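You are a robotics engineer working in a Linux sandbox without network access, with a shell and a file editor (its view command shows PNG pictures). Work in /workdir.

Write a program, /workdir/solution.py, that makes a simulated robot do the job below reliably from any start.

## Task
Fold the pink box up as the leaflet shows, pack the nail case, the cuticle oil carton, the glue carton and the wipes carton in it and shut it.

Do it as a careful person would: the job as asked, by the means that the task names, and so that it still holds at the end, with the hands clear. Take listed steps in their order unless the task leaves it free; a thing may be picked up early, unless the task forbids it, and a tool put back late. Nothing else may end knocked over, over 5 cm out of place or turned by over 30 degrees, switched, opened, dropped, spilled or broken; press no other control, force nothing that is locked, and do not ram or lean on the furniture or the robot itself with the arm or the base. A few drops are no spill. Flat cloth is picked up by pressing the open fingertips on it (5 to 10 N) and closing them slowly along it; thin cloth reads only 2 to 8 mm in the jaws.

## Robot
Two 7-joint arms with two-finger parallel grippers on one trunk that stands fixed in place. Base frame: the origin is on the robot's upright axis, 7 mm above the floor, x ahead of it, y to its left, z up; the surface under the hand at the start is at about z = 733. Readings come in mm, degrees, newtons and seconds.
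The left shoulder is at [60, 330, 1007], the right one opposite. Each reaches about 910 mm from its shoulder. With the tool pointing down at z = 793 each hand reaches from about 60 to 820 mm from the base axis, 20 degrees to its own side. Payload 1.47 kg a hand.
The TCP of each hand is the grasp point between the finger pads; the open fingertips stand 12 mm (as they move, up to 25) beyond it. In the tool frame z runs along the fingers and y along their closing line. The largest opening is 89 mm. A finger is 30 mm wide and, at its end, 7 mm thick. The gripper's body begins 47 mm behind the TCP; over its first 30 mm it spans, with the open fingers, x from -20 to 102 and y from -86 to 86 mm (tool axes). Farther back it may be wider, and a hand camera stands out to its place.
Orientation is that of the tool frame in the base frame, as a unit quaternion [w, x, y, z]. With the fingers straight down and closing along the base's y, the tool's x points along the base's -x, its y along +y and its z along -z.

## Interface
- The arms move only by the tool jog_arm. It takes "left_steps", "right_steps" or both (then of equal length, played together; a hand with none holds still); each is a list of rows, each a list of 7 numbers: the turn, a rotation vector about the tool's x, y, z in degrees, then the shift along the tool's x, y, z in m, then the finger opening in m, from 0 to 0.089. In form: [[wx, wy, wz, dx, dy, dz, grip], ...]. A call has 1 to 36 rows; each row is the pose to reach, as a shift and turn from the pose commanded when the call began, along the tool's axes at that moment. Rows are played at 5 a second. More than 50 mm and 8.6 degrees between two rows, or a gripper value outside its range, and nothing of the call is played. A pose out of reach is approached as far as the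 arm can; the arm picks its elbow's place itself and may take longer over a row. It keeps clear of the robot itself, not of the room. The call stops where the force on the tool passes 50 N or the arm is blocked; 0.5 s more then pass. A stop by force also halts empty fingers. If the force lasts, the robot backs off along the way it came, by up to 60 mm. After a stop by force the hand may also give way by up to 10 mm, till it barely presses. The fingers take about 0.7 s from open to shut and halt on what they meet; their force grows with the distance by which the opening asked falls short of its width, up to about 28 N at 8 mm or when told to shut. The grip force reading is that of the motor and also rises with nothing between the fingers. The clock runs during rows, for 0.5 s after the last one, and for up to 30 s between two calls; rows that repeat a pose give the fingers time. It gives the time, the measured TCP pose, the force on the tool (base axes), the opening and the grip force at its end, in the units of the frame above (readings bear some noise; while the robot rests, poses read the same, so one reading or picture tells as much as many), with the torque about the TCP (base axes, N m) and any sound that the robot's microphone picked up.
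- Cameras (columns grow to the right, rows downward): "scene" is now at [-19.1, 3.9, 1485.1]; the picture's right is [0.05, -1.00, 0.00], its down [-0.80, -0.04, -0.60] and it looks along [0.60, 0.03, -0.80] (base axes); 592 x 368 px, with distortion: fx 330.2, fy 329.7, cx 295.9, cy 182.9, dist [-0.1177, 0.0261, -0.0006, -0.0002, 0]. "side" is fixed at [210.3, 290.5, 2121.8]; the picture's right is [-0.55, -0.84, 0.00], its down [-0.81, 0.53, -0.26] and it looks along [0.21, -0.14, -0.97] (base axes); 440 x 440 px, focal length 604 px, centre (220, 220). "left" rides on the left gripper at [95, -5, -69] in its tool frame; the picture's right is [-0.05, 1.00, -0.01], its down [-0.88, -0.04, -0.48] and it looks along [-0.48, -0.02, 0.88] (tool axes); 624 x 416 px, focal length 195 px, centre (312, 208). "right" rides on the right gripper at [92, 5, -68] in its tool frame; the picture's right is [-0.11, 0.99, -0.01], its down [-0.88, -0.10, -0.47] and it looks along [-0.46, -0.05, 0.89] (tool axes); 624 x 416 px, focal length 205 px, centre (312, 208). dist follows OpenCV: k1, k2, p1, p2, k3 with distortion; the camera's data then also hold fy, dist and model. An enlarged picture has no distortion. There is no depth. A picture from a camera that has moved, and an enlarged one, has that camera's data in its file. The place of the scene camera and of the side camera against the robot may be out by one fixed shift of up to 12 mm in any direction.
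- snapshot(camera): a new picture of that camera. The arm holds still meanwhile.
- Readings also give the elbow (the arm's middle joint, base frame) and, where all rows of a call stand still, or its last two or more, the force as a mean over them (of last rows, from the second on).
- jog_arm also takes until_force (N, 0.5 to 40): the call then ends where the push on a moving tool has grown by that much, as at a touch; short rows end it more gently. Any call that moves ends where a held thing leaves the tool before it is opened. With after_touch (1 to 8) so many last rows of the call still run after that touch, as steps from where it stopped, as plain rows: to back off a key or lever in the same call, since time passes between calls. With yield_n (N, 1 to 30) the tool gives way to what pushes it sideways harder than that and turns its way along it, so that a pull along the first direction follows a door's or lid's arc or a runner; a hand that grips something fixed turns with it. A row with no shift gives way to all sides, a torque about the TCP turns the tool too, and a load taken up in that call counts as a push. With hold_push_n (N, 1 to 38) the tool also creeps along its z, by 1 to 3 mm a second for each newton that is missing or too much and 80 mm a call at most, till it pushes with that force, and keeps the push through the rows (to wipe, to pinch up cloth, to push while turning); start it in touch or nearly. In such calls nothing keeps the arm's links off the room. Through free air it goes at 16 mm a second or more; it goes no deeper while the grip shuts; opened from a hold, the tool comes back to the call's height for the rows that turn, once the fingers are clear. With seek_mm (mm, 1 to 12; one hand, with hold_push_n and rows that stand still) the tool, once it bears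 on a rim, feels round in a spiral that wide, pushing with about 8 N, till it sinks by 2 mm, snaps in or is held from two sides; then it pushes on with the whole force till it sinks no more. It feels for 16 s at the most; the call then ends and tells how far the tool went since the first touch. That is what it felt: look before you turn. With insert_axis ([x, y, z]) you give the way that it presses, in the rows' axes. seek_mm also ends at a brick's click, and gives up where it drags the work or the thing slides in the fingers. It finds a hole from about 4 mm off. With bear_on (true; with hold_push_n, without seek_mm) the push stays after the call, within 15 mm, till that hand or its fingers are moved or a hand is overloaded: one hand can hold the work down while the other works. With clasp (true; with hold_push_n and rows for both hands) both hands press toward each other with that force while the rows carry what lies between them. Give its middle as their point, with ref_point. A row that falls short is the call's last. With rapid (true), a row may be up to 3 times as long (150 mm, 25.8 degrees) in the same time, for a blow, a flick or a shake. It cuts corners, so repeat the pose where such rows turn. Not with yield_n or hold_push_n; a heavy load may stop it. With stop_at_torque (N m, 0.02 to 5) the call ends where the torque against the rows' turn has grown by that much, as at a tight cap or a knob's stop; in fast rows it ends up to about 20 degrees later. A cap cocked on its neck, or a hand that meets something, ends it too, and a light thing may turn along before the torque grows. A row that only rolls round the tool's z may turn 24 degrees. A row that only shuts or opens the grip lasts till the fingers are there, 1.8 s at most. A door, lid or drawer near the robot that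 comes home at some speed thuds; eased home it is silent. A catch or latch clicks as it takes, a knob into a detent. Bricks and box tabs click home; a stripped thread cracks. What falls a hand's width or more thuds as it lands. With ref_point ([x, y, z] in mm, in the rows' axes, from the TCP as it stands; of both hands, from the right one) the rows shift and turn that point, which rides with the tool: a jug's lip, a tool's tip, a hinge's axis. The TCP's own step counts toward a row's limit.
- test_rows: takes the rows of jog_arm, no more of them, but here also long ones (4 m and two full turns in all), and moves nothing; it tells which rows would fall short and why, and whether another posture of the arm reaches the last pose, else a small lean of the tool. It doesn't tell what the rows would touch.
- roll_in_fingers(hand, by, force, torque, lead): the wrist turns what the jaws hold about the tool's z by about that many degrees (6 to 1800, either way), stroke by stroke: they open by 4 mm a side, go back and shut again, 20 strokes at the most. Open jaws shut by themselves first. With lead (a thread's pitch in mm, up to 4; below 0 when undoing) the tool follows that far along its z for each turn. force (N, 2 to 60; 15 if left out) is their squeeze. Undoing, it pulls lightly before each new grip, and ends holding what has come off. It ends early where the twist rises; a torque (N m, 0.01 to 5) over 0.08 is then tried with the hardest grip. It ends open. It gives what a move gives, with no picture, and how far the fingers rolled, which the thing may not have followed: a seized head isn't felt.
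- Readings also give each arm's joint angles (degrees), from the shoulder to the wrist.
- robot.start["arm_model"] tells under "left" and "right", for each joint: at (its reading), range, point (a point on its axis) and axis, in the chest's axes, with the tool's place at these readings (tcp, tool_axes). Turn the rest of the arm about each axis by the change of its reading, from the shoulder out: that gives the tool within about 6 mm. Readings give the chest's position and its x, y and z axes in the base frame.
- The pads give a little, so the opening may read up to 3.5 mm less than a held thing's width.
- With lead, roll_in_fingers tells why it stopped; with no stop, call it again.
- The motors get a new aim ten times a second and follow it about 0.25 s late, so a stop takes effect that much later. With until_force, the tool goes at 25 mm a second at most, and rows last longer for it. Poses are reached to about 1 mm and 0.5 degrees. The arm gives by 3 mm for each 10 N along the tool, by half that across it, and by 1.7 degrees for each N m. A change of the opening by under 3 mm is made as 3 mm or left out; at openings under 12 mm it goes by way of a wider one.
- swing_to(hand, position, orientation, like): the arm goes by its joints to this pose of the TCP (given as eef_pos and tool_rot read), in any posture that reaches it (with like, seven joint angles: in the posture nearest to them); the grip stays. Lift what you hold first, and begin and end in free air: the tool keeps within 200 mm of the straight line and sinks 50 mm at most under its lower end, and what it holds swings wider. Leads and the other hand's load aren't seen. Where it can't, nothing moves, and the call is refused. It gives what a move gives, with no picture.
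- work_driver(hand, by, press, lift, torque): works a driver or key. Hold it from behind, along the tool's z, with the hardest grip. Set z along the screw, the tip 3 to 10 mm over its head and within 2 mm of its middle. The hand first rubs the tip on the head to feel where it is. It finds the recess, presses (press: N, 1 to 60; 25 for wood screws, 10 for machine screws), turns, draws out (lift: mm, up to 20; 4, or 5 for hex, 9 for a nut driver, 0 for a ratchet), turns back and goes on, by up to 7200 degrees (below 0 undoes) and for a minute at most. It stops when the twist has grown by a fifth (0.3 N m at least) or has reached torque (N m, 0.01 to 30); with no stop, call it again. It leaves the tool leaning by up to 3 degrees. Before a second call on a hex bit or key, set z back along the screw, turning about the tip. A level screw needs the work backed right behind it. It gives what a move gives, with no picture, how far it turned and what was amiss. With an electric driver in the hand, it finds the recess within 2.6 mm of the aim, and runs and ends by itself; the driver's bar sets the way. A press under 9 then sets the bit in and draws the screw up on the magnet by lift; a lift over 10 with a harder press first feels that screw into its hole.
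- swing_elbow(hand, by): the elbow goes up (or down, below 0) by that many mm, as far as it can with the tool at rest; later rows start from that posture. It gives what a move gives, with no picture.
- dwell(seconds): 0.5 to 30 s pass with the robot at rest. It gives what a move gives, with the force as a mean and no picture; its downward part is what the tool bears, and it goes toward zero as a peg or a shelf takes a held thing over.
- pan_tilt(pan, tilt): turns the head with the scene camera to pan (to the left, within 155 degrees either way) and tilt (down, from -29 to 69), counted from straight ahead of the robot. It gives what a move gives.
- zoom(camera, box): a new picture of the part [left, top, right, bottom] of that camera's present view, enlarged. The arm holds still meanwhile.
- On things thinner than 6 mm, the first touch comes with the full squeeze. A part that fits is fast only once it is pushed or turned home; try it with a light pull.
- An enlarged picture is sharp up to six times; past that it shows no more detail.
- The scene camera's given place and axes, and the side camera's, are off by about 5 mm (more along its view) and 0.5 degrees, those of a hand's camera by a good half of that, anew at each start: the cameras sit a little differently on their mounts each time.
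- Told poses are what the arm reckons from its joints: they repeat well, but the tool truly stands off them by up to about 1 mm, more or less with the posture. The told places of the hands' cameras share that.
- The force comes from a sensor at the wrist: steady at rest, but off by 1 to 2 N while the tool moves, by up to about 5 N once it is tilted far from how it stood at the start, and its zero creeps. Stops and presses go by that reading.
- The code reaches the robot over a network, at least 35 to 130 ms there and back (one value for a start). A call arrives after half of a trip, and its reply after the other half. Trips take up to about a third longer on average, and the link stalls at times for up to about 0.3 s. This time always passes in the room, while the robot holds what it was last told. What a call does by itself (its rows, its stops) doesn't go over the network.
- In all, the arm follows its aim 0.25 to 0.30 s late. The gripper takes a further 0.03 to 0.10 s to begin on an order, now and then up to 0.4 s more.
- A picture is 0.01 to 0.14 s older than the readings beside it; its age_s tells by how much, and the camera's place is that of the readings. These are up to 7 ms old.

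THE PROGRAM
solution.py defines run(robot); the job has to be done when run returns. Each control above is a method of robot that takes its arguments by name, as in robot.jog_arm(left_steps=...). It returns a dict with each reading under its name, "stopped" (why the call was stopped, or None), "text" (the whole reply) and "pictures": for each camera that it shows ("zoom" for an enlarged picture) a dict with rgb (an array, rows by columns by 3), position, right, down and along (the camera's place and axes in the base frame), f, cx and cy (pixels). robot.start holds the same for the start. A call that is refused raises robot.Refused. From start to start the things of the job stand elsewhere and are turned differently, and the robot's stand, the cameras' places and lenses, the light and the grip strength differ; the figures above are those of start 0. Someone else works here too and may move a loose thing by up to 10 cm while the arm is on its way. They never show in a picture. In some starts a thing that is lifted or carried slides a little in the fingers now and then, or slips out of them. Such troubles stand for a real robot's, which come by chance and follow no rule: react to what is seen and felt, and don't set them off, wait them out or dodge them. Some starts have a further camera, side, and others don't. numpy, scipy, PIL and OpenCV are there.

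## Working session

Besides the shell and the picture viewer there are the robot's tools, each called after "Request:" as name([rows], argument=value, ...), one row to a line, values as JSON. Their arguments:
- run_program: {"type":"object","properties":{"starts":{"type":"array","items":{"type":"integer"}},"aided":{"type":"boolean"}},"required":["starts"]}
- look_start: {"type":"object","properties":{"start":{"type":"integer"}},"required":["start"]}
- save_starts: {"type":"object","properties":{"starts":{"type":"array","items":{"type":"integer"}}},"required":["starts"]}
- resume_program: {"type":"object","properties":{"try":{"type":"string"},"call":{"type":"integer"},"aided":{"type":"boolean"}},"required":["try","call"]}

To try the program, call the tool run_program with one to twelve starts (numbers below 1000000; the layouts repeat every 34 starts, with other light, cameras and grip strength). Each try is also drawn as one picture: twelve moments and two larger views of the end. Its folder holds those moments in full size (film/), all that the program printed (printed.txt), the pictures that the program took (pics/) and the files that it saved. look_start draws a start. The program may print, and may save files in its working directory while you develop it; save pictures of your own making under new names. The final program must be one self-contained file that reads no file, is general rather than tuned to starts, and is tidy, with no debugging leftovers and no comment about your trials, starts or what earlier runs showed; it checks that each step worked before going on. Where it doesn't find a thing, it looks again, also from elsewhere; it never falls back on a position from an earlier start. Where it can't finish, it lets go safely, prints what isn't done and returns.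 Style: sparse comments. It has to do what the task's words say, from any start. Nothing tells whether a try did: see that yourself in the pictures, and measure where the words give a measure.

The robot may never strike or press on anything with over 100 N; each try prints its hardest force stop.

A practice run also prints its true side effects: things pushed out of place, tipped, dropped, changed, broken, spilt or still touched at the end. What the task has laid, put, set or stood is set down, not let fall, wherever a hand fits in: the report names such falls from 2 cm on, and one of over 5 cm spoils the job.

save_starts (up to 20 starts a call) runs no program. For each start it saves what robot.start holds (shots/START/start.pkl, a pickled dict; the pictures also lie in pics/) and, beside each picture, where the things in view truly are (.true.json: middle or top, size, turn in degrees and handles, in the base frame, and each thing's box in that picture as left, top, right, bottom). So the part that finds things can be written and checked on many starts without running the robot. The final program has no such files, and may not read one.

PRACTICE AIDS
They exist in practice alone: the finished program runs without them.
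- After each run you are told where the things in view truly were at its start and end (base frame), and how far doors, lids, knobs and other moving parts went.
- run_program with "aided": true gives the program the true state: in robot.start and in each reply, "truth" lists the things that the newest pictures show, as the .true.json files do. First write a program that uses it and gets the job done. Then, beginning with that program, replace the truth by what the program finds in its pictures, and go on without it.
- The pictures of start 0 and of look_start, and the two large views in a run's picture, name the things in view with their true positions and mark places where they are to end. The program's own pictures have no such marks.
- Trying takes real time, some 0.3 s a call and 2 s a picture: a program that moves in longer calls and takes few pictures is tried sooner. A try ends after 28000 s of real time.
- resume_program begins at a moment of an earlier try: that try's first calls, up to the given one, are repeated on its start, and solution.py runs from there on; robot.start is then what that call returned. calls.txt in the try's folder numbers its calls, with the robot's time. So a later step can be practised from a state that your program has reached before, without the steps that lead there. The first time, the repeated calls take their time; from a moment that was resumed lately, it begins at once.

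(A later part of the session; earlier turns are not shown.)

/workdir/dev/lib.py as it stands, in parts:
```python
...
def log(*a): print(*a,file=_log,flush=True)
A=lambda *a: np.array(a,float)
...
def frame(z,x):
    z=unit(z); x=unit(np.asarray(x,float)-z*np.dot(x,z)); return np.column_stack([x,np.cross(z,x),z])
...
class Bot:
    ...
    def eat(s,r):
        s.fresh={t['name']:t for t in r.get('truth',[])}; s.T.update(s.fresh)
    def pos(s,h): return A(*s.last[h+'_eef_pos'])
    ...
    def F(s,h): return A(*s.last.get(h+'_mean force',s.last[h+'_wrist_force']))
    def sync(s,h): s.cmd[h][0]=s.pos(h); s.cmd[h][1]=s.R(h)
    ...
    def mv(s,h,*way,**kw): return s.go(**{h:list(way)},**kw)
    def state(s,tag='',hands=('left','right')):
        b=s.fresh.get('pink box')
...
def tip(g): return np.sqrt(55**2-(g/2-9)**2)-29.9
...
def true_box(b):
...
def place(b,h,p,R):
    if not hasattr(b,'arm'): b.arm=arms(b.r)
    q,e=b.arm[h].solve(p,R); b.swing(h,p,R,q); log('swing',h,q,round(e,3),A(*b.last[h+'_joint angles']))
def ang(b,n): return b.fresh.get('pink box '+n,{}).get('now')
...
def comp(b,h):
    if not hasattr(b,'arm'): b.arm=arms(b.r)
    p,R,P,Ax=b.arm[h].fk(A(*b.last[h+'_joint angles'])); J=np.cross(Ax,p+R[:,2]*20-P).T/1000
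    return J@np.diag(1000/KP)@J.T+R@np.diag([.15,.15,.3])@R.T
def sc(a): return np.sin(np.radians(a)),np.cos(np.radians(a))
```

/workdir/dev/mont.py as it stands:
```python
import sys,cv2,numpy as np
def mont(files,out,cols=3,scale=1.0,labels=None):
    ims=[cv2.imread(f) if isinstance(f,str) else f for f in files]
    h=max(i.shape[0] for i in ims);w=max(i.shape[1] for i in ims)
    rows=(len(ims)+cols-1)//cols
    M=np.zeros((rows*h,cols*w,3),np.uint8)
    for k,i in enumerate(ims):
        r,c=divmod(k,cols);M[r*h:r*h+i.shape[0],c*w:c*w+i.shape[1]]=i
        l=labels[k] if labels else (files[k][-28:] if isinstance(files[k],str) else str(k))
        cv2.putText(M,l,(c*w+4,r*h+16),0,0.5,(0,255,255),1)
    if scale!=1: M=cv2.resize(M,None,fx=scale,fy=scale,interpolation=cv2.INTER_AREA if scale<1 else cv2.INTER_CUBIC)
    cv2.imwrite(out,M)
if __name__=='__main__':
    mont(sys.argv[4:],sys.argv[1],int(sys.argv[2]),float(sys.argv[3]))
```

```bash
cd /workdir && cat dev/lib.py
```

```text
import numpy as np, cv2, pickle
from scipy.spatial.transform import Rotation as Rot
np.set_printoptions(precision=1,suppress=True,linewidth=200)
_log=open('log.txt','w')
def log(*a): print(*a,file=_log,flush=True)
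A=lambda *a: np.array(a,float)
def unit(v): v=np.asarray(v,float); return v/np.linalg.norm(v)
def rot(axis,deg): return Rot.from_rotvec(unit(axis)*np.radians(deg)).as_matrix()
def q2m(q): return Rot.from_quat([q[1],q[2],q[3],q[0]]).as_matrix()
def m2q(m): q=Rot.from_matrix(m).as_quat(); return [float(q[3]),float(q[0]),float(q[1]),float(q[2])]
def frame(z,x):
    z=unit(z); x=unit(np.asarray(x,float)-z*np.dot(x,z)); return np.column_stack([x,np.cross(z,x),z])
X,Y,Z=np.eye(3)
SHORT={'left side':'LS','right side':'RS','left back ear':'LB','right back ear':'RB','left front ear':'LF','right front ear':'RF','front wall':'FW','wall top':'WT','inner wall':'IW','back wall':'BW','lid':'LID','left lid wing':'LW','right lid wing':'RW','lid flap':'FL'}
class Bot:
    def __init__(s,robot):
        s.r=robot; s.last=robot.start; s.cmd={}; s.T={}
        for h in('left','right'):
            s.cmd[h]=[None,None,s.last[h+'_opening']]; s.sync(h)
        s.eat(robot.start)
    def eat(s,r):
        s.fresh={t['name']:t for t in r.get('truth',[])}; s.T.update(s.fresh)
    def pos(s,h): return A(*s.last[h+'_eef_pos'])
    def R(s,h): return q2m(s.last[h+'_tool_rot'])
    def F(s,h): return A(*s.last.get(h+'_mean force',s.last[h+'_wrist_force']))
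    def sync(s,h): s.cmd[h][0]=s.pos(h); s.cmd[h][1]=s.R(h)
    def swing(s,h,p,R,like=None):
        kw={'like':[float(v) for v in like]} if like is not None else {}
        s.last=s.r.swing_to(hand=h,position=[float(v) for v in p],orientation=m2q(R),**kw); s.sync(h); s.eat(s.last)
    def dense(s,h,way,step,astep):
        p,R,g=s.cmd[h]; out=[]
        for w in way:
            w=list(w)+[None]*(3-len(w))
            p1=p if w[0] is None else np.asarray(w[0],float); R1=R if w[1] is None else w[1]; g1=g if w[2] is None else w[2]
            rv=Rot.from_matrix(R.T@R1).as_rotvec()
            n=int(max(1,np.ceil(np.linalg.norm(p1-p)/step-1e-6),np.ceil(np.degrees(np.linalg.norm(rv))/astep-1e-6)))
            for i in range(1,n+1): out.append((p+(p1-p)*i/n,R@Rot.from_rotvec(rv*i/n).as_matrix(),g1))
            p,R,g=p1,R1,g1
        return out
    def go(s,left=None,right=None,step=30,astep=7,**kw):
        P={h:s.dense(h,w,step,astep) for h,w in(('left',left),('right',right)) if w}
        n=max(len(v) for v in P.values())
        for h in P: P[h]+= [P[h][-1]]*(n-len(P[h]))
        for i in range(0,n,36):
            a={}
            for h in P:
                p0,R0,_=s.cmd[h]
                a[h+'_steps']=[[*map(float,Rot.from_matrix(R0.T@R).as_rotvec(degrees=True)),*map(float,R0.T@(p-p0)/1000),float(np.clip(g,0,89))/1000] for p,R,g in P[h][i:i+36]]
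            s.last=s.r.jog_arm(**a,**kw); s.eat(s.last)
            for h in P: s.cmd[h]=list(P[h][i:i+36][-1])
            for h in P:
                if not s.last['stopped'] and not kw and np.linalg.norm(s.cmd[h][0]-s.pos(h))>12: log('  SHORT',h,s.cmd[h][0]-s.pos(h),s.last[h+'_joint angles'],[l for l in s.last['text'].split('\n') if 'short' in l]); s.sync(h)
            if s.last['stopped'] or 'hold_push_n' in kw or 'yield_n' in kw:
                for h in P: s.sync(h)
            if s.last['stopped']:
                log('  stopped:',s.last['stopped'][11:70]); return s.last['stopped']
    def mv(s,h,*way,**kw): return s.go(**{h:list(way)},**kw)
    def state(s,tag='',hands=('left','right')):
        b=s.fresh.get('pink box')
        t=' '.join(f"{v}={s.fresh['pink box '+k]['now']:.0f}" for k,v in SHORT.items() if 'pink box '+k in s.fresh and abs(s.fresh['pink box '+k]['now'])>0.4)
        log(tag,*[f"{h[0]}F{s.F(h)}" for h in hands],'|',*([int(v) for v in b['centre']+[b['yaw'],b['tilt']]] if b else []),t,*[l for l in s.last['text'].split('\n') if 'sound' in l or 'heard' in l])
    def snap(s,cam):
        r=s.r.snapshot(camera=cam); s.eat(r); return r['pictures'][cam]
    def zoom(s,cam,box):
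        r=s.r.zoom(camera=cam,box=[int(v) for v in box]); s.eat(r); return r['pictures']['zoom']
    def zoom_at(s,cam,pic,P,half):
        u=project(pic,P); d=np.dot(np.asarray(P)-pic['position'],pic['along']); w=half*pic['f']/d; H,W=pic['rgb'].shape[:2]; hh=w*H/W
        return s.zoom(cam,[max(0,u[0]-w),max(0,u[1]-hh),min(W,u[0]+w),min(H,u[1]+hh)])
def project(pic,P):
    d=np.asarray(P,float)-pic['position']; z=d@pic['along']; x=d@pic['right']/z; y=d@pic['down']/z
    if 'dist' in pic:
        k1,k2,p1,p2,k3=pic['dist']; r2=x*x+y*y; k=1+k1*r2+k2*r2**2+k3*r2**3
        x,y=x*k+2*p1*x*y+p2*(r2+2*x*x),y*k+p1*(r2+2*y*y)+2*p2*x*y
    return np.stack([pic['f']*x+pic['cx'],pic.get('fy',pic['f'])*y+pic['cy']],-1)
def tip(g): return np.sqrt(55**2-(g/2-9)**2)-29.9
PIV={'left side':(-86.5,0),'right side':(86.5,0),'front wall':(0,-91.5),'back wall':(0,91.5)}
def true_box(b):
    T=b.fresh; t=T['pink box']; P=[(0,0)]; Q=[t['centre'][:2]]
    for k,v in PIV.items():
        if 'pink box '+k in T: P.append(v); Q.append(T['pink box '+k]['pivot'][:2])
    P=np.array(P,float); Q=np.array(Q,float); p=P-P.mean(0); q=Q-Q.mean(0)
    yaw=np.degrees(np.arctan2((p[:,0]*q[:,1]-p[:,1]*q[:,0]).sum(),(p*q).sum())) if len(P)>2 else t['yaw']
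    yaw=(yaw+t['yaw'])/2
    R=rot(Z,yaw); c=Q.mean(0)-R[:2,:2]@P.mean(0)
    return A(*c,t['foot_top_z'][0]),R
class Arm:
    def __init__(s,start,h):
        m=start['arm_model'][h]; C=np.array(start['chest axes']).T; o=A(*start['chest position'])
        s.at=A(*m['at']); s.lo,s.hi=np.array(m['range']).T; s.pt=np.array(m['point'])@C.T+o
        s.ax=np.array([unit(a) for a in m['axis']])@C.T; s.tcp=C@A(*m['tcp'])+o; s.R0=Rot.from_matrix(C@np.array(m['tool_axes']).T).as_matrix()
        s.K=np.array([np.cross(np.eye(3),a) for a in s.ax]); s.K2=s.K@s.K
    def fk(s,q):
        d=np.radians(q-s.at)[:,None,None]; E=np.eye(3)+np.sin(d)*s.K+(1-np.cos(d))*s.K2
        R=np.eye(3); t=np.zeros(3); P=np.zeros((7,3)); Ax=np.zeros((7,3))
        for i in range(7):
            P[i]=R@s.pt[i]+t; Ax[i]=R@s.ax[i]; R=R@E[i]; t=P[i]-R@s.pt[i]
        return R@s.tcp+t,R@s.R0,P,Ax
    def ik(s,p,R,q,it=60,pull=0.2):
        q=np.array(q,float)
        for k in range(it):
            p0,R0,P,Ax=s.fk(q); e=np.r_[(p-p0)/300,Rot.from_matrix(R@R0.T).as_rotvec()]; n=np.linalg.norm(e)
            J=np.vstack([np.cross(Ax,p0-P).T/300,Ax.T]); Ji=J.T@np.linalg.inv(J@J.T+(1e-4+0.02*n*n)*np.eye(6))
            z=np.zeros(7); z[2]=-np.radians(q[2])*pull*(k<it-10)
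            dq=Ji@e+z-Ji@(J@z)
            if n<1e-3 and abs(dq).max()<2e-3: break
            q=np.clip(q+np.degrees(dq)*min(1,0.4/abs(dq).max()),s.lo+2,s.hi-2)
        return q,n
    def solve(s,p,R):
        d=p-s.pt[0]; j1=np.degrees(np.arctan2(d[1],d[0]))*s.ax[0][2]
        return min((s.ik(p,R,[j1,10,0,80,0,70,j7]) for j7 in(0,-120,120)),key=lambda r:r[1]*1000+abs(r[0][2])+abs(r[0][4])*0.2)
def arms(robot):
    st=robot.start if 'arm_model' in robot.start else pickle.load(open('/workdir/shots/0/start.pkl','rb'))
    return {h:Arm(st,h) for h in('left','right')}
def place(b,h,p,R):
    if not hasattr(b,'arm'): b.arm=arms(b.r)
    q,e=b.arm[h].solve(p,R); b.swing(h,p,R,q); log('swing',h,q,round(e,3),A(*b.last[h+'_joint angles']))
def ang(b,n): return b.fresh.get('pink box '+n,{}).get('now')
def watch(b,cam,P,half):
    z=b.zoom_at(cam,b.cam(cam),P,half)
def cam(s,h):
    o={'left':([95,-5,-69],195),'right':([92,5,-68],205)}[h]; R=s.R(h)
    if not hasattr(s,'mount'): s.mount={}
    if h not in s.mount:
        p=s.snap(h); s.mount[h]=dict(p,position=R.T@(p['position']-s.pos(h)),**{k:R.T@p[k] for k in('right','down','along')})
    m=s.mount[h]; return dict(m,position=s.pos(h)+R@m['position'],**{k:R@m[k] for k in('right','down','along')})
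Bot.cam=cam

KP=A(1500,1500,1000,1000,1000,800,800)
def comp(b,h):
    if not hasattr(b,'arm'): b.arm=arms(b.r)
    p,R,P,Ax=b.arm[h].fk(A(*b.last[h+'_joint angles'])); J=np.cross(Ax,p+R[:,2]*20-P).T/1000
    return J@np.diag(1000/KP)@J.T+R@np.diag([.15,.15,.3])@R.T
def sc(a): return np.sin(np.radians(a)),np.cos(np.radians(a))
```

```bash
cd /workdir && cat dev/f1.py && cat dev/e2.py && cat dev/mk.sh dev/l.sh dev/z.sh && ls runs
```

```text
def low(R,g=0): return R@A(15*np.sign(-R[2,0])*(abs(R[2,0])>.03),(g/2+4.2)*np.sign(-R[2,1])*(abs(R[2,1])>.03),tip(g))
def hold(b,h,P,R,F,up=70):
    p=P-low(R)
    b.mv(h,(p+Z*up,R,0)); b.mv(h,(p+Z*8,),step=15); b.mv(h,(p,),step=3)
    b.grip_at=p; push(b,h,F)
def push(b,h,F):
    b.mv(h,(b.grip_at+comp(b,h)@F,),(),step=4); b.state(f'hold {F} {b.pos(h)-b.grip_at} g{b.last[h+"_opening"]}',[h])
def unhold(b,h,up=80):
    b.mv(h,(b.grip_at,),step=6); b.mv(h,(b.grip_at+Z*up,),step=20)
def lift(b,h,H,o,L,xdir,N=13,T=5,top=50,clear=60):
    """H on the hinge at table level"""
    R=frame(-Z-0.045*o,xdir); e=R@A(0,44.4*np.sign(R[:,1]@o),tip(88.8))
    E=H+o*L
    b.mv(h,(E+o*6+Z*clear-e,R,89)); b.mv(h,(E+o*6+Z*6-e,),step=12); b.mv(h,(E+o*5-Z*4-e,),step=1,until_force=2)
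    z=(b.pos(h)+b.R(h)@R.T@e-H)[2]; C=comp(b,h); H=H+Z*z
    def at(a):
        s,c=sc(a); r=o*c+Z*s; t=Z*c-o*s
        return H+r*L-e+C@(-N*r+min(T,T*a/16)*t)
    b.mv(h,(H+o*L-e+C@(-Z),),(at(0)+C@(-Z),),step=3); b.state(f'edge z{z:.1f}',[h])
    b.mv(h,*[(at(a),) for a in np.arange(2,top+1,2)*1.0],step=5); b.state('lifted',[h])
    s,c=sc(top); b.mv(h,(H+(o*c+Z*s)*(L+8)-e,),(H+o*(L+8)+Z*(L*s+4)-e,),(H+o*(L+6)+Z*5-e,),step=10); b.state('rest',[h])
    return R,e,H
def sweep(b,h,H,o,L,e,angles,T=5.5):
    C=comp(b,h); way=[]
    for a in angles:
        s,c=sc(a); r=o*c+Z*s; t=Z*c-o*s
        if a<90: p=H+o*(L*c+1.5*s)+Z*max(3,min(L*s-8,38))
        else: p=H+Z*1.5+r*(L-9)-t*1.5
        way.append((p-e+C@(T*t),))
    b.mv(h,*way,step=6)
def run(robot):
    b=Bot(robot); c,Rb=true_box(b); W=lambda *p:c+Rb@A(*p)
    Rr=Rb@frame(A(0,0.7,-1),X); b.mv('left',(W(-90,40,150),)); place(b,'right',W(0,-120,170),Rr)
    hold(b,'right',W(0,-25,3),Rr,Rb@A(-5,0,-33))
    for s,n,over in((-1,'left side',(70,90,100,110,116)),(1,'right side',(112,))):
        c,Rb=true_box(b); o=Rb@X*s
        if s>0: push(b,'right',Rb@A(5,0,-33)); c,Rb=true_box(b)
        R,e,H=lift(b,'left',W(s*86.5,35,0),o,48.5,Rb@Y)
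        if ang(b,n)<8: return
        c,Rb=true_box(b); H=W(s*86.5,35,0); a0=15
        for a in over:
            sweep(b,'left',H,o,48.5,e,[*range(a0,a,6),a]); b.state(f'over {a}',['left']); a0=a-30
            b.mv('left',(b.cmd['left'][0]+o*32,),step=10); b.state('rest',['left'])
            if ang(b,n)>84: break
        b.mv('left',(b.cmd['left'][0]+Z*30,))
    b.last=robot.dwell(seconds=15); b.eat(b.last); b.state('dwell')
#!/bin/bash
cd /workdir; cat dev/lib.py "$@" > solution.py; python3 -m py_compile solution.py
#!/bin/bash
cd /workdir; d=$(ls -d runs/* | tail -1); echo $d $(date +%d.%H:%M); tail -5 $d/printed.txt; sed 's/\[ */[/g; s/  */ /g; s/ \]/]/g' $d/log.txt | grep -v "changed by as"
#!/bin/bash
cd /workdir; d=$(ls -d runs/* | tail -1); python3 dev/mont.py v/a.png ${1:-3} ${2:-0.7} $(ls $d/pics/*zoom.png)
003_start0
004_start0
005_start30
006_start30
007_start30
008_start30
009_start30
010_start30
011_start30
012_start30
013_start30
014_start30
015_start30
016_start30
017_start30
018_start30
019_start30
```

View /workdir/start0/pics/000_scene.png

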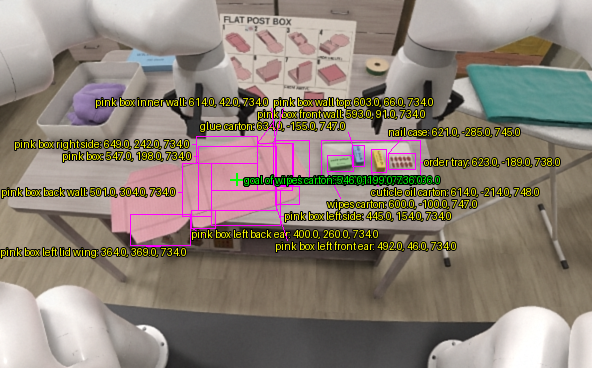

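```bash
cd /workdir && cat runs/016_start30/log.txt | head -60; cat runs/019_start30/log.txt; ls dev; ls runs/016_start30
```

```text
hold lF[-0.3  0.   0.3] rF[ 5.5  2.5 32.2] | 528 79 742 -6 0 
  stopped: row 6 (left hand): the force on the tool changed by as much
(0.045, 8, 0.5, 0) [-139.8   55.3    0.9] [  2.9  -0.  -56.9] lF[-0.1  0.2  0. ] rF[ 4.9  2.  33.6] | 528 79 742 -6 0 
-127 [-133.9   55.6    0.4] lF[-14.4   1.6   6.8] rF[ 5.4  2.2 32.9] | 528 79 742 -6 0 
4 [-133.5   56.     0.7] 0.4 89.2 lF[-13.2   1.   -0.2] | 528 79 742 -6 0 
7 [-132.3   56.5    4.3] 4.5 89.2 lF[-13.7   1.   -0.7] | 529 79 742 -6 0 LS=4
10 [-131.1   57.3    6.8] 7.6 89.2 lF[-13.8   1.1  -0.9] | 530 79 742 -6 0 LS=8
13 [-130.    58.1    9.2] 10.4 89.2 lF[-14.3   0.8  -1.3] | 530 79 742 -6 0 LS=10
16 [-128.7   58.3   12.3] 14.4 89.2 lF[-14.8   0.9  -0.5] | 530 79 742 -7 0 LS=14
19 [-127.3   58.8   15.6] 18.3 89.2 lF[-15.    0.7  -0.5] | 531 79 742 -7 0 LS=18
22 [-125.8   59.5   18.6] 22.3 89.2 lF[-15.6   0.1   0.7] | 531 80 742 -7 0 LS=22
25 [-123.4   59.5   22.9] 28.1 89.2 lF[-15.5  -0.1   1.7] | 531 80 742 -7 0 LS=28
-110 lF[-4.   1.3  1.3] | 534 77 742 -8 0 LS=9
-104 lF[-0.2  0.1 -0.2] | 534 77 742 -8 0 LS=9
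-110 lF[ 0.2  0.2 -0.2] | 534 77 742 -8 0 LS=9
-130 lF[-0.2 -0.1  0.1] | 534 77 742 -8 0 LS=9
-98 lF[-0.1  0.3 -0.2] | 534 77 742 -8 0 LS=9
-88 lF[-0.3  0.1  0.1] | 534 77 742 -8 0 LS=9
-92 lF[0.1 0.1 0.2] | 534 77 742 -8 0 LS=9
-98 lF[ 0.1  0.3 -0. ] | 534 77 742 -8 0 LS=9
-104 lF[-0.2  0.1  0.1] | 534 77 742 -8 0 LS=9
-120 lF[-0.1  0.2 -0.1] | 534 77 742 -8 0 LS=9
-80 lF[-0.1  0.3  0.1] | 534 77 742 -8 0 LS=9
-76 lF[-0.1  0.2 -0.1] | 534 77 742 -8 0 LS=9
-84 lF[-0.4  0.1 -0.1] | 534 77 742 -8 0 LS=9
-92 lF[-0.1  0.1 -0. ] | 534 77 742 -8 0 LS=9
-110 lF[ 0.1  0.2 -0.2] | 534 77 742 -8 0 LS=9
-72 lF[ 0.3  0.2 -0.4] | 534 77 742 -8 0 LS=9
-68 lF[ 0.2  0.  -0.1] | 534 77 742 -8 0 LS=9
-76 lF[-0.1  0.3  0. ] | 534 77 742 -8 0 LS=9
-84 lF[ 0.   0.2 -0. ] | 534 77 742 -8 0 LS=9
-92 lF[-0.1  0.4  0. ] | 534 77 742 -8 0 LS=9
-110 lF[-0.1  0.1  0. ] | 534 77 742 -8 0 LS=9
dwell lF[-0.  0.  0.] rF[ 6.7  0.1 34.1] | 533 77 742 -8 0 LS=9
dwell lF[-0.  0.  0.] rF[ 6.4 -0.1 34.3] | 533 77 742 -8 0 LS=9
swing right [ 24.4   8.1  -0.4 123.9  50.1  40.5  -7.3] 0.0 [ 25.6   8.3  -1.8 123.7  50.3  40.9  -7.3]
  SHORT right [-11.1  -1.2 -21.3] [26.0, 33.6, 9.9, 113.4, 69.3, 22.6, -24.6] []
hold [ -5.    0.5 -33. ] [ 0.3 -0.8 -1. ] g0.0 rF[ 1.9 -2.8 29.1] | 526 77 742 -6 0 
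  stopped: row 9 (left hand): the force on the tool changed by as much
edge z0.3 lF[-1.9  0.5 -0.7] | 531 75 742 -6 0 LS=1
lifted lF[-0.2  0.2 -0.2] | 531 76 742 -6 0 LS=1
rest lF[-0.1  0.4 -0.1] | 531 76 742 -6 0 LS=1
e1.py
e2.py
f1.py
film.py
l.sh
lib.py
mk.sh
mont.py
rect.py
top.py
tr.py
z.sh
calls.txt
film
film.png
log.txt
pics
printed.txt
solution.py
```

```bash
cd /workdir && sed -n '/^Bot.cam=cam/,$p' runs/016_start30/solution.py; cat runs/019_start30/calls.txt | cut -c1-200
```

```text
1 5.8 s swing_to
2 6.8 s jog_arm
3 10.1 s swing_to
4 11.5 s jog_arm
5 13.0 s jog_arm
6 14.2 s jog_arm
7 16.4 s jog_arm
8 17.6 s jog_arm
9 19.1 s jog_arm
10 21.4 s jog_arm
11 23.0 s jog_arm
12 28.6 s jog_arm
13 31.0 s jog_arm
```

```bash
cd /workdir && tail -32 runs/016_start30/solution.py
```

```text
        return q,n
    def solve(s,p,R):
        d=p-s.pt[0]; j1=np.degrees(np.arctan2(d[1],d[0]))*s.ax[0][2]
        return min((s.ik(p,R,[j1,10,0,80,0,70,j7]) for j7 in(0,-120,120)),key=lambda r:r[1]*1000+abs(r[0][2])+abs(r[0][4])*0.2)
def arms(robot):
    st=robot.start if 'arm_model' in robot.start else pickle.load(open('/workdir/shots/0/start.pkl','rb'))
    return {h:Arm(st,h) for h in('left','right')}
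def place(b,h,p,R):
    if not hasattr(b,'arm'): b.arm=arms(b.r)
    q,e=b.arm[h].solve(p,R); b.swing(h,p,R,q); log('swing',h,q,round(e,3),A(*b.last[h+'_joint angles']))
def run(robot):
    b=Bot(robot); c,Rb=true_box(b); W=lambda *p:c+Rb@A(*p)
    Rr=b.R('right'); b.mv('right',(b.pos('right')+Rb@A(-10,-6,0),),(),(),(),(),step=3,hold_push_n=34,bear_on=True,insert_axis=list(map(float,Rr.T@-Z))); b.state('hold')
    for tilt,d,slope,sp in((0.045,8,0.5,0),(0.045,11,0.6,0)):
        c,Rb=true_box(b)
        Rl=Rb@frame(A(tilt,0,-1),Y); e=A(0,44.4,tip(88.8))*A(1,np.sign((Rl.T@Rb@-X)[1]),1); pl=lambda *p:W(*p)-Rl@e
        loc=lambda:Rb.T@(b.pos('left')+b.R('left')@e-c)
        v=55
        b.mv('left',(pl(-141,v,15),Rl),step=8); b.mv('left',(pl(-140,v,4),),step=8); b.mv('left',(pl(-139,v,-3),),step=1,until_force=2); b.state(f'{tilt,d,slope,sp} {loc()} {(Rb.T@b.R("left"))[:,2]*57}')
        z=loc()[2]; u=-135+d
        b.mv('left',(pl(u,v,z),),step=2); b.state(f'{u} {loc()}')
        for h in (4,7,10,13,16,19,22,25):
            b.mv('left',(pl(u+slope*h,v+0.2*h,z+h),)); b.state(f'{h} {loc()} {b.fresh["pink box left side"]["now"]} {b.last["left_opening"]}',['left'])
            if b.F('left')[0]>-0.7: break
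        if b.fresh['pink box left side']['now']>6: break
    else: return
    z1=22
    for u in(-110,-104,-110,-130,-98,-88,-92,-98,-104,-120,-80,-76,-84,-92,-110,-72,-68,-76,-84,-92,-110):
        b.mv('left',(pl(u,v,z1),),(),(),step=8); b.state(f'{u}',['left'])
    for t in(2,10):
        b.last=robot.dwell(seconds=t); b.eat(b.last); b.state('dwell')
    b.snap('left')
```

```bash
cd /workdir && python3 - <<'E'
s=open('dev/lib.py').read()
s=s.replace("if not s.last['stopped'] and not kw and np.linalg.norm(s.cmd[h][0]-s.pos(h))>12:","if not s.last['stopped'] and not kw and np.linalg.norm(s.cmd[h][0]-s.pos(h))>12+np.linalg.norm(s.F(h)):")
open('dev/lib.py','w').write(s)
E
cat > dev/f1.py <<'E'
def low(R,g=0): return R@A(15*np.sign(-R[2,0])*(abs(R[2,0])>.03),(g/2+4.2)*np.sign(-R[2,1])*(abs(R[2,1])>.03),tip(g))
def hold(b,h,P,R,F=34,up=70):
    p=P-low(R)
    b.mv(h,(p+Z*up,R,0)); b.mv(h,(p+Z*8,),step=15); b.mv(h,(p+Z*1,),step=3)
    b.held={h:p}
    b.mv(h,*[(p+Z,)]*10,hold_push_n=F,bear_on=True,insert_axis=list(map(float,R.T@-Z))); b.state(f'hold {b.pos(h)-p}',[h])
def unhold(b,h,up=80):
    p=b.pos(h); b.mv(h,(p+Z*25,),step=8); b.sync(h); b.mv(h,(p+Z*up,),step=20)
def lift(b,h,H,o,L,xdir,N=13,T=5,top=50,clear=60):
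    """H on the hinge at table level"""
    R=frame(-Z-0.045*o,xdir); e=R@A(0,44.4*np.sign(R[:,1]@o),tip(88.8))
    E=H+o*L
    b.mv(h,(E+o*6+Z*clear-e,R,89)); b.mv(h,(E+o*6+Z*6-e,),step=12); b.mv(h,(E+o*5-Z*4-e,),step=1,until_force=2)
    z=(b.pos(h)+b.R(h)@R.T@e-H)[2]; C=comp(b,h); H=H+Z*z
    def at(a):
        s,c=sc(a); r=o*c+Z*s; t=Z*c-o*s
        return H+r*L-e+C@(-N*r+min(T,T*a/16)*t)
    b.mv(h,(H+o*L-e+C@(-Z),),(at(0)+C@(-Z),),step=3); b.state(f'edge z{z:.1f}')
    for i in range(3):
        f=b.F(h)@o
        if f>N-2: break
        H=H-o*(N-f)*0.7; b.mv(h,(at(0)+C@(-Z),),step=3); b.state('more')
    b.mv(h,*[(at(a),) for a in np.arange(2,top+1,2)*1.0],step=5); b.state('lifted')
    s,c=sc(top); b.mv(h,(H+(o*c+Z*s)*(L+8)-e,),(H+o*(L+8)+Z*(L*s+4)-e,),(H+o*(L+6)+Z*5-e,),step=10); b.state('rest',[h])
    return R,e,H
def sweep(b,h,H,o,L,e,angles,T=5.5):
    C=comp(b,h); way=[]
    for a in angles:
        s,c=sc(a); r=o*c+Z*s; t=Z*c-o*s
        if a<90: p=H+o*(L*c+1.5*s)+Z*max(3,min(L*s-8,38))
        else: p=H+Z*1.5+r*(L-9)-t*1.5
        way.append((p-e+C@(T*t),))
    b.mv(h,*way,step=6)
E
cat > dev/e2.py <<'E'
def run(robot):
    b=Bot(robot); c,Rb=true_box(b); W=lambda *p:c+Rb@A(*p)
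    Rr=Rb@frame(A(0,0.7,-1),X); b.mv('left',(W(-90,40,150),)); place(b,'right',W(0,-120,170),Rr)
    hold(b,'right',W(0,-25,3),Rr)
    for s,n,over in((-1,'left side',(70,90,100,110,116)),(1,'right side',(112,))):
        c,Rb=true_box(b); o=Rb@X*s
        R,e,H=lift(b,'left',W(s*86.5,35,0),o,48.5,Rb@Y)
        if ang(b,n)<8: return
        c,Rb=true_box(b); H=W(s*86.5,35,0); a0=15
        for a in over:
            sweep(b,'left',H,o,48.5,e,[*range(a0,a,6),a]); b.state(f'over {a}',['left']); a0=a-30
            b.mv('left',(b.cmd['left'][0]+o*32,),step=10); b.state('rest',['left'])
            if ang(b,n)>84: break
        b.mv('left',(b.cmd['left'][0]+Z*30,))
    b.last=robot.dwell(seconds=15); b.eat(b.last); b.state('dwell')
E
cd dev && ./mk.sh f1.py e2.py 2>&1 | tail -3; cd ..; cat dev/mk.sh
```

```text
cat: f1.py: No such file or directory
cat: e2.py: No such file or directory
#!/bin/bash
cd /workdir; cat dev/lib.py "$@" > solution.py; python3 -m py_compile solution.py
```

```bash
cd /workdir && printf '#!/bin/bash\ncd /workdir/dev; cat lib.py "$@" > ../solution.py; python3 -m py_compile ../solution.py\n' > dev/mk.sh && dev/mk.sh f1.py e2.py
```

```text
(no output)
```

Request:
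run_program(starts=[30], aided=true)

```text
start 30: the program ran to its end; ended at 29 s after 15 calls; force stops 0; side effects: order box is still touched; picture: runs/020_start30/film.png
truly, at the start (base frame, mm): pink box middle [526.0, 77.0, 742.0], turned -6.0 degrees; nail case middle [557.0, -225.0, 754.0], turned -135.0 degrees; pink box inside top [526.0, 79.0, 743.0], turned -6.0 degrees; cuticle oil carton middle [627.0, -237.0, 756.0], turned 93.0 degrees; glue carton middle [668.0, -198.0, 755.0], turned 85.0 degrees; wipes carton middle [720.0, -221.0, 753.0], turned 78.0 degrees; pink box left side middle [415.0, 88.0, 742.0], turned to 0.0 degrees (shut 90.0, open 0.0); pink box left front ear middle [404.0, -29.0, 742.0], turned to -0.0 degrees (shut 90.0, open 0.0); pink box inner wall middle [509.0, -92.0, 742.0], turned to 0.0 degrees (shut 90.0, open 0.0); order tray middle [642.0, -213.0, 745.0], turned 8.0 degrees; pink box wall top middle [512.0, -65.0, 742.0], turned to -0.0 degrees (shut 90.0, open 0.0); pink box left back ear middle [427.0, 203.0, 742.0], turned to 0.0 degrees (shut 90.0, open 0.0); pink box front wall middle [514.0, -38.0, 742.0], turned to -0.0 degrees (shut 90.0, open 0.0); pink box back wall middle [537.0, 192.0, 742.0], turned to -0.0 degrees (shut 90.0, open 0.0); pink box right front ear middle [624.0, -51.0, 742.0], turned to -0.0 degrees (shut 90.0, open 0.0); pink box right side middle [636.0, 66.0, 742.0], turned to 0.0 degrees (shut 90.0, open 0.0)
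truly, at the end (base frame, mm): pink box middle [529.0, 80.0, 742.0], turned -6.0 degrees; nail case middle [557.0, -225.0, 754.0], turned -135.0 degrees; pink box inside top [529.0, 81.0, 743.0], turned -6.0 degrees; cuticle oil carton middle [627.0, -237.0, 756.0], turned 93.0 degrees; glue carton middle [668.0, -198.0, 755.0], turned 85.0 degrees; wipes carton middle [720.0, -221.0, 753.0], turned 78.0 degrees; pink box left side middle [419.0, 90.0, 742.0], turned to 0.0 degrees (shut 90.0, open 0.0); pink box front wall middle [518.0, -36.0, 742.0], turned to 0.0 degrees (shut 90.0, open 0.0); pink box left back ear middle [430.0, 205.0, 742.0], turned to 0.0 degrees (shut 90.0, open 0.0); pink box back wall middle [540.0, 195.0, 742.0], turned to 0.0 degrees (shut 90.0, open 0.0); pink box wall top middle [515.0, -63.0, 742.0], turned to -0.0 degrees (shut 90.0, open 0.0); pink box right side middle [639.0, 69.0, 742.0], turned to 0.0 degrees (shut 90.0, open 0.0); pink box inner wall middle [512.0, -90.0, 742.0], turned to -0.0 degrees (shut 90.0, open 0.0); pink box right front ear middle [627.0, -48.0, 742.0], turned to 0.0 degrees (shut 90.0, open 0.0); pink box left front ear middle [407.0, -27.0, 742.0], turned to 0.0 degrees (shut 90.0, open 0.0); pink box right back ear middle [650.0, 184.0, 742.0], turned to 0.0 degrees (shut 90.0, open 0.0)
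truly, parts that move: pink box left side turns from 90 (shut) to 0 (open) degrees: 0 at the start, 0 to 0 on the way, 0 at the end; pink box left front ear turns from 90 (shut) to 0 (open) degrees: -0 at the start, -0 to -0 on the way, 0 at the end; pink box inner wall turns from 90 (shut) to 0 (open) degrees: 0 at the start, 0 to 0 on the way, -0 at the end; pink box wall top turns from 90 (shut) to 0 (open) degrees: -0 at the start, -0 to -0 on the way, -0 at the end; pink box left back ear turns from 90 (shut) to 0 (open) degrees: 0 at the start, 0 to 0 on the way, 0 at the end; pink box front wall turns from 90 (shut) to 0 (open) degrees: -0 at the start, -0 to -0 on the way, 0 at the end; pink box back wall turns from 90 (shut) to 0 (open) degrees: -0 at the start, -0 to -0 on the way, 0 at the end; pink box right front ear turns from 90 (shut) to 0 (open) degrees: -0 at the start, -0 to -0 on the way, 0 at the end
```

```bash
cd /workdir && dev/l.sh
```

```text
runs/020_start30 04.13:00
swing right [24.4 8.2 -0.4 123.9 50.1 40.5 -7.3] 0.0 [26.4 8.3 -2.5 123.7 50.3 40.8 -7.4]
hold [2.5 1.3 -1.3] rF[-7.3 -6.4 27.2] | 528 79 742 -5 0 
 SHORT left [-0.8 -1. -15.] [130.1, -90.1, -79.1, 130.6, -84.9, 98.0, -175.5] ['left hand out of reach, approached as far as the arm can: row 12 (row 12: joint 7 at its end (1 is at the shoulder); short by 4.0 mm and 5.0 degrees)']
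edge z2.6 lF[-0.3 0.2 -0.2] rF[-8.7 -7.3 34.2] | 529 79 742 -5 0 
more lF[0.2 0.2 0.9] rF[-8.6 -7.1 34.] | 529 80 742 -5 0 
more lF[-0.2 -0.1 0.5] rF[-8.6 -7. 33.9] | 529 80 742 -5 0 
more lF[-0.2 0.1 0.4] rF[-8.2 -6.9 33.7] | 529 80 742 -5 0 
 SHORT left [19.8 -6.1 27.2] [131.1, -87.9, -90.3, 126.6, -91.8, 88.4, -175.1] ['left hand out of reach, approached as far as the arm can: row 5 (row 5: joint 7 at its end (1 is at the shoulder); short by 3.0 mm and 1.0 degrees)']
lifted lF[0.1 0.1 -0.2] rF[-8.4 -7. 34.] | 529 80 742 -6 0 
 SHORT left [-15.2 -4.1 -20.7] [132.1, -90.6, -86.5, 125.1, -91.7, 93.1, -175.4] ['left hand out of reach, approached as far as the arm can: row 3 (row 3: joint 7 at its end (1 is at the shoulder); short by 10.0 mm and 1.0 degrees)']
rest lF[-0.5 0. -0.2] | 529 80 742 -6 0 
```

```bash
cd /workdir && python3 - <<'E'
s=open('dev/f1.py').read()
a=s.index('def hold'); z=s.index('def lift')
s=s[:a]+'''def hold(b,h,P,R,F,up=70):
    p=P-low(R)
    b.mv(h,(p+Z*up,R,0)); b.mv(h,(p+Z*8,),step=15); b.mv(h,(p,),step=3)
    b.grip_at=p; push(b,h,F)
def push(b,h,F):
    b.mv(h,(b.grip_at+comp(b,h)@F,),(),step=4); b.state(f'hold {F} {b.pos(h)-b.grip_at} g{b.last[h+"_opening"]}',[h])
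def unhold(b,h,up=80):
    b.mv(h,(b.grip_at,),step=6); b.mv(h,(b.grip_at+Z*up,),step=20); log('unhold',b.pos(h)-b.cmd[h][0])
'''+s[z:]
s=s.replace("b.mv(h,(E+o*5-Z*4-e,),step=1,until_force=2)","b.state('pre'); b.mv(h,(E+o*5-Z*4-e,),step=1,until_force=2); b.state('touch')")
open('dev/f1.py','w').write(s)
s=open('dev/e2.py').read()
s=s.replace("hold(b,'right',W(0,-25,3),Rr)","hold(b,'right',W(0,-25,3),Rr,Rb@A(-5,0,-35))").replace("        R,e,H=lift","        if s>0: push(b,'right',Rb@A(5,0,-35)); c,Rb=true_box(b)\n        R,e,H=lift")
open('dev/e2.py','w').write(s)
E
dev/mk.sh f1.py e2.py
```

```text
(no output)
```

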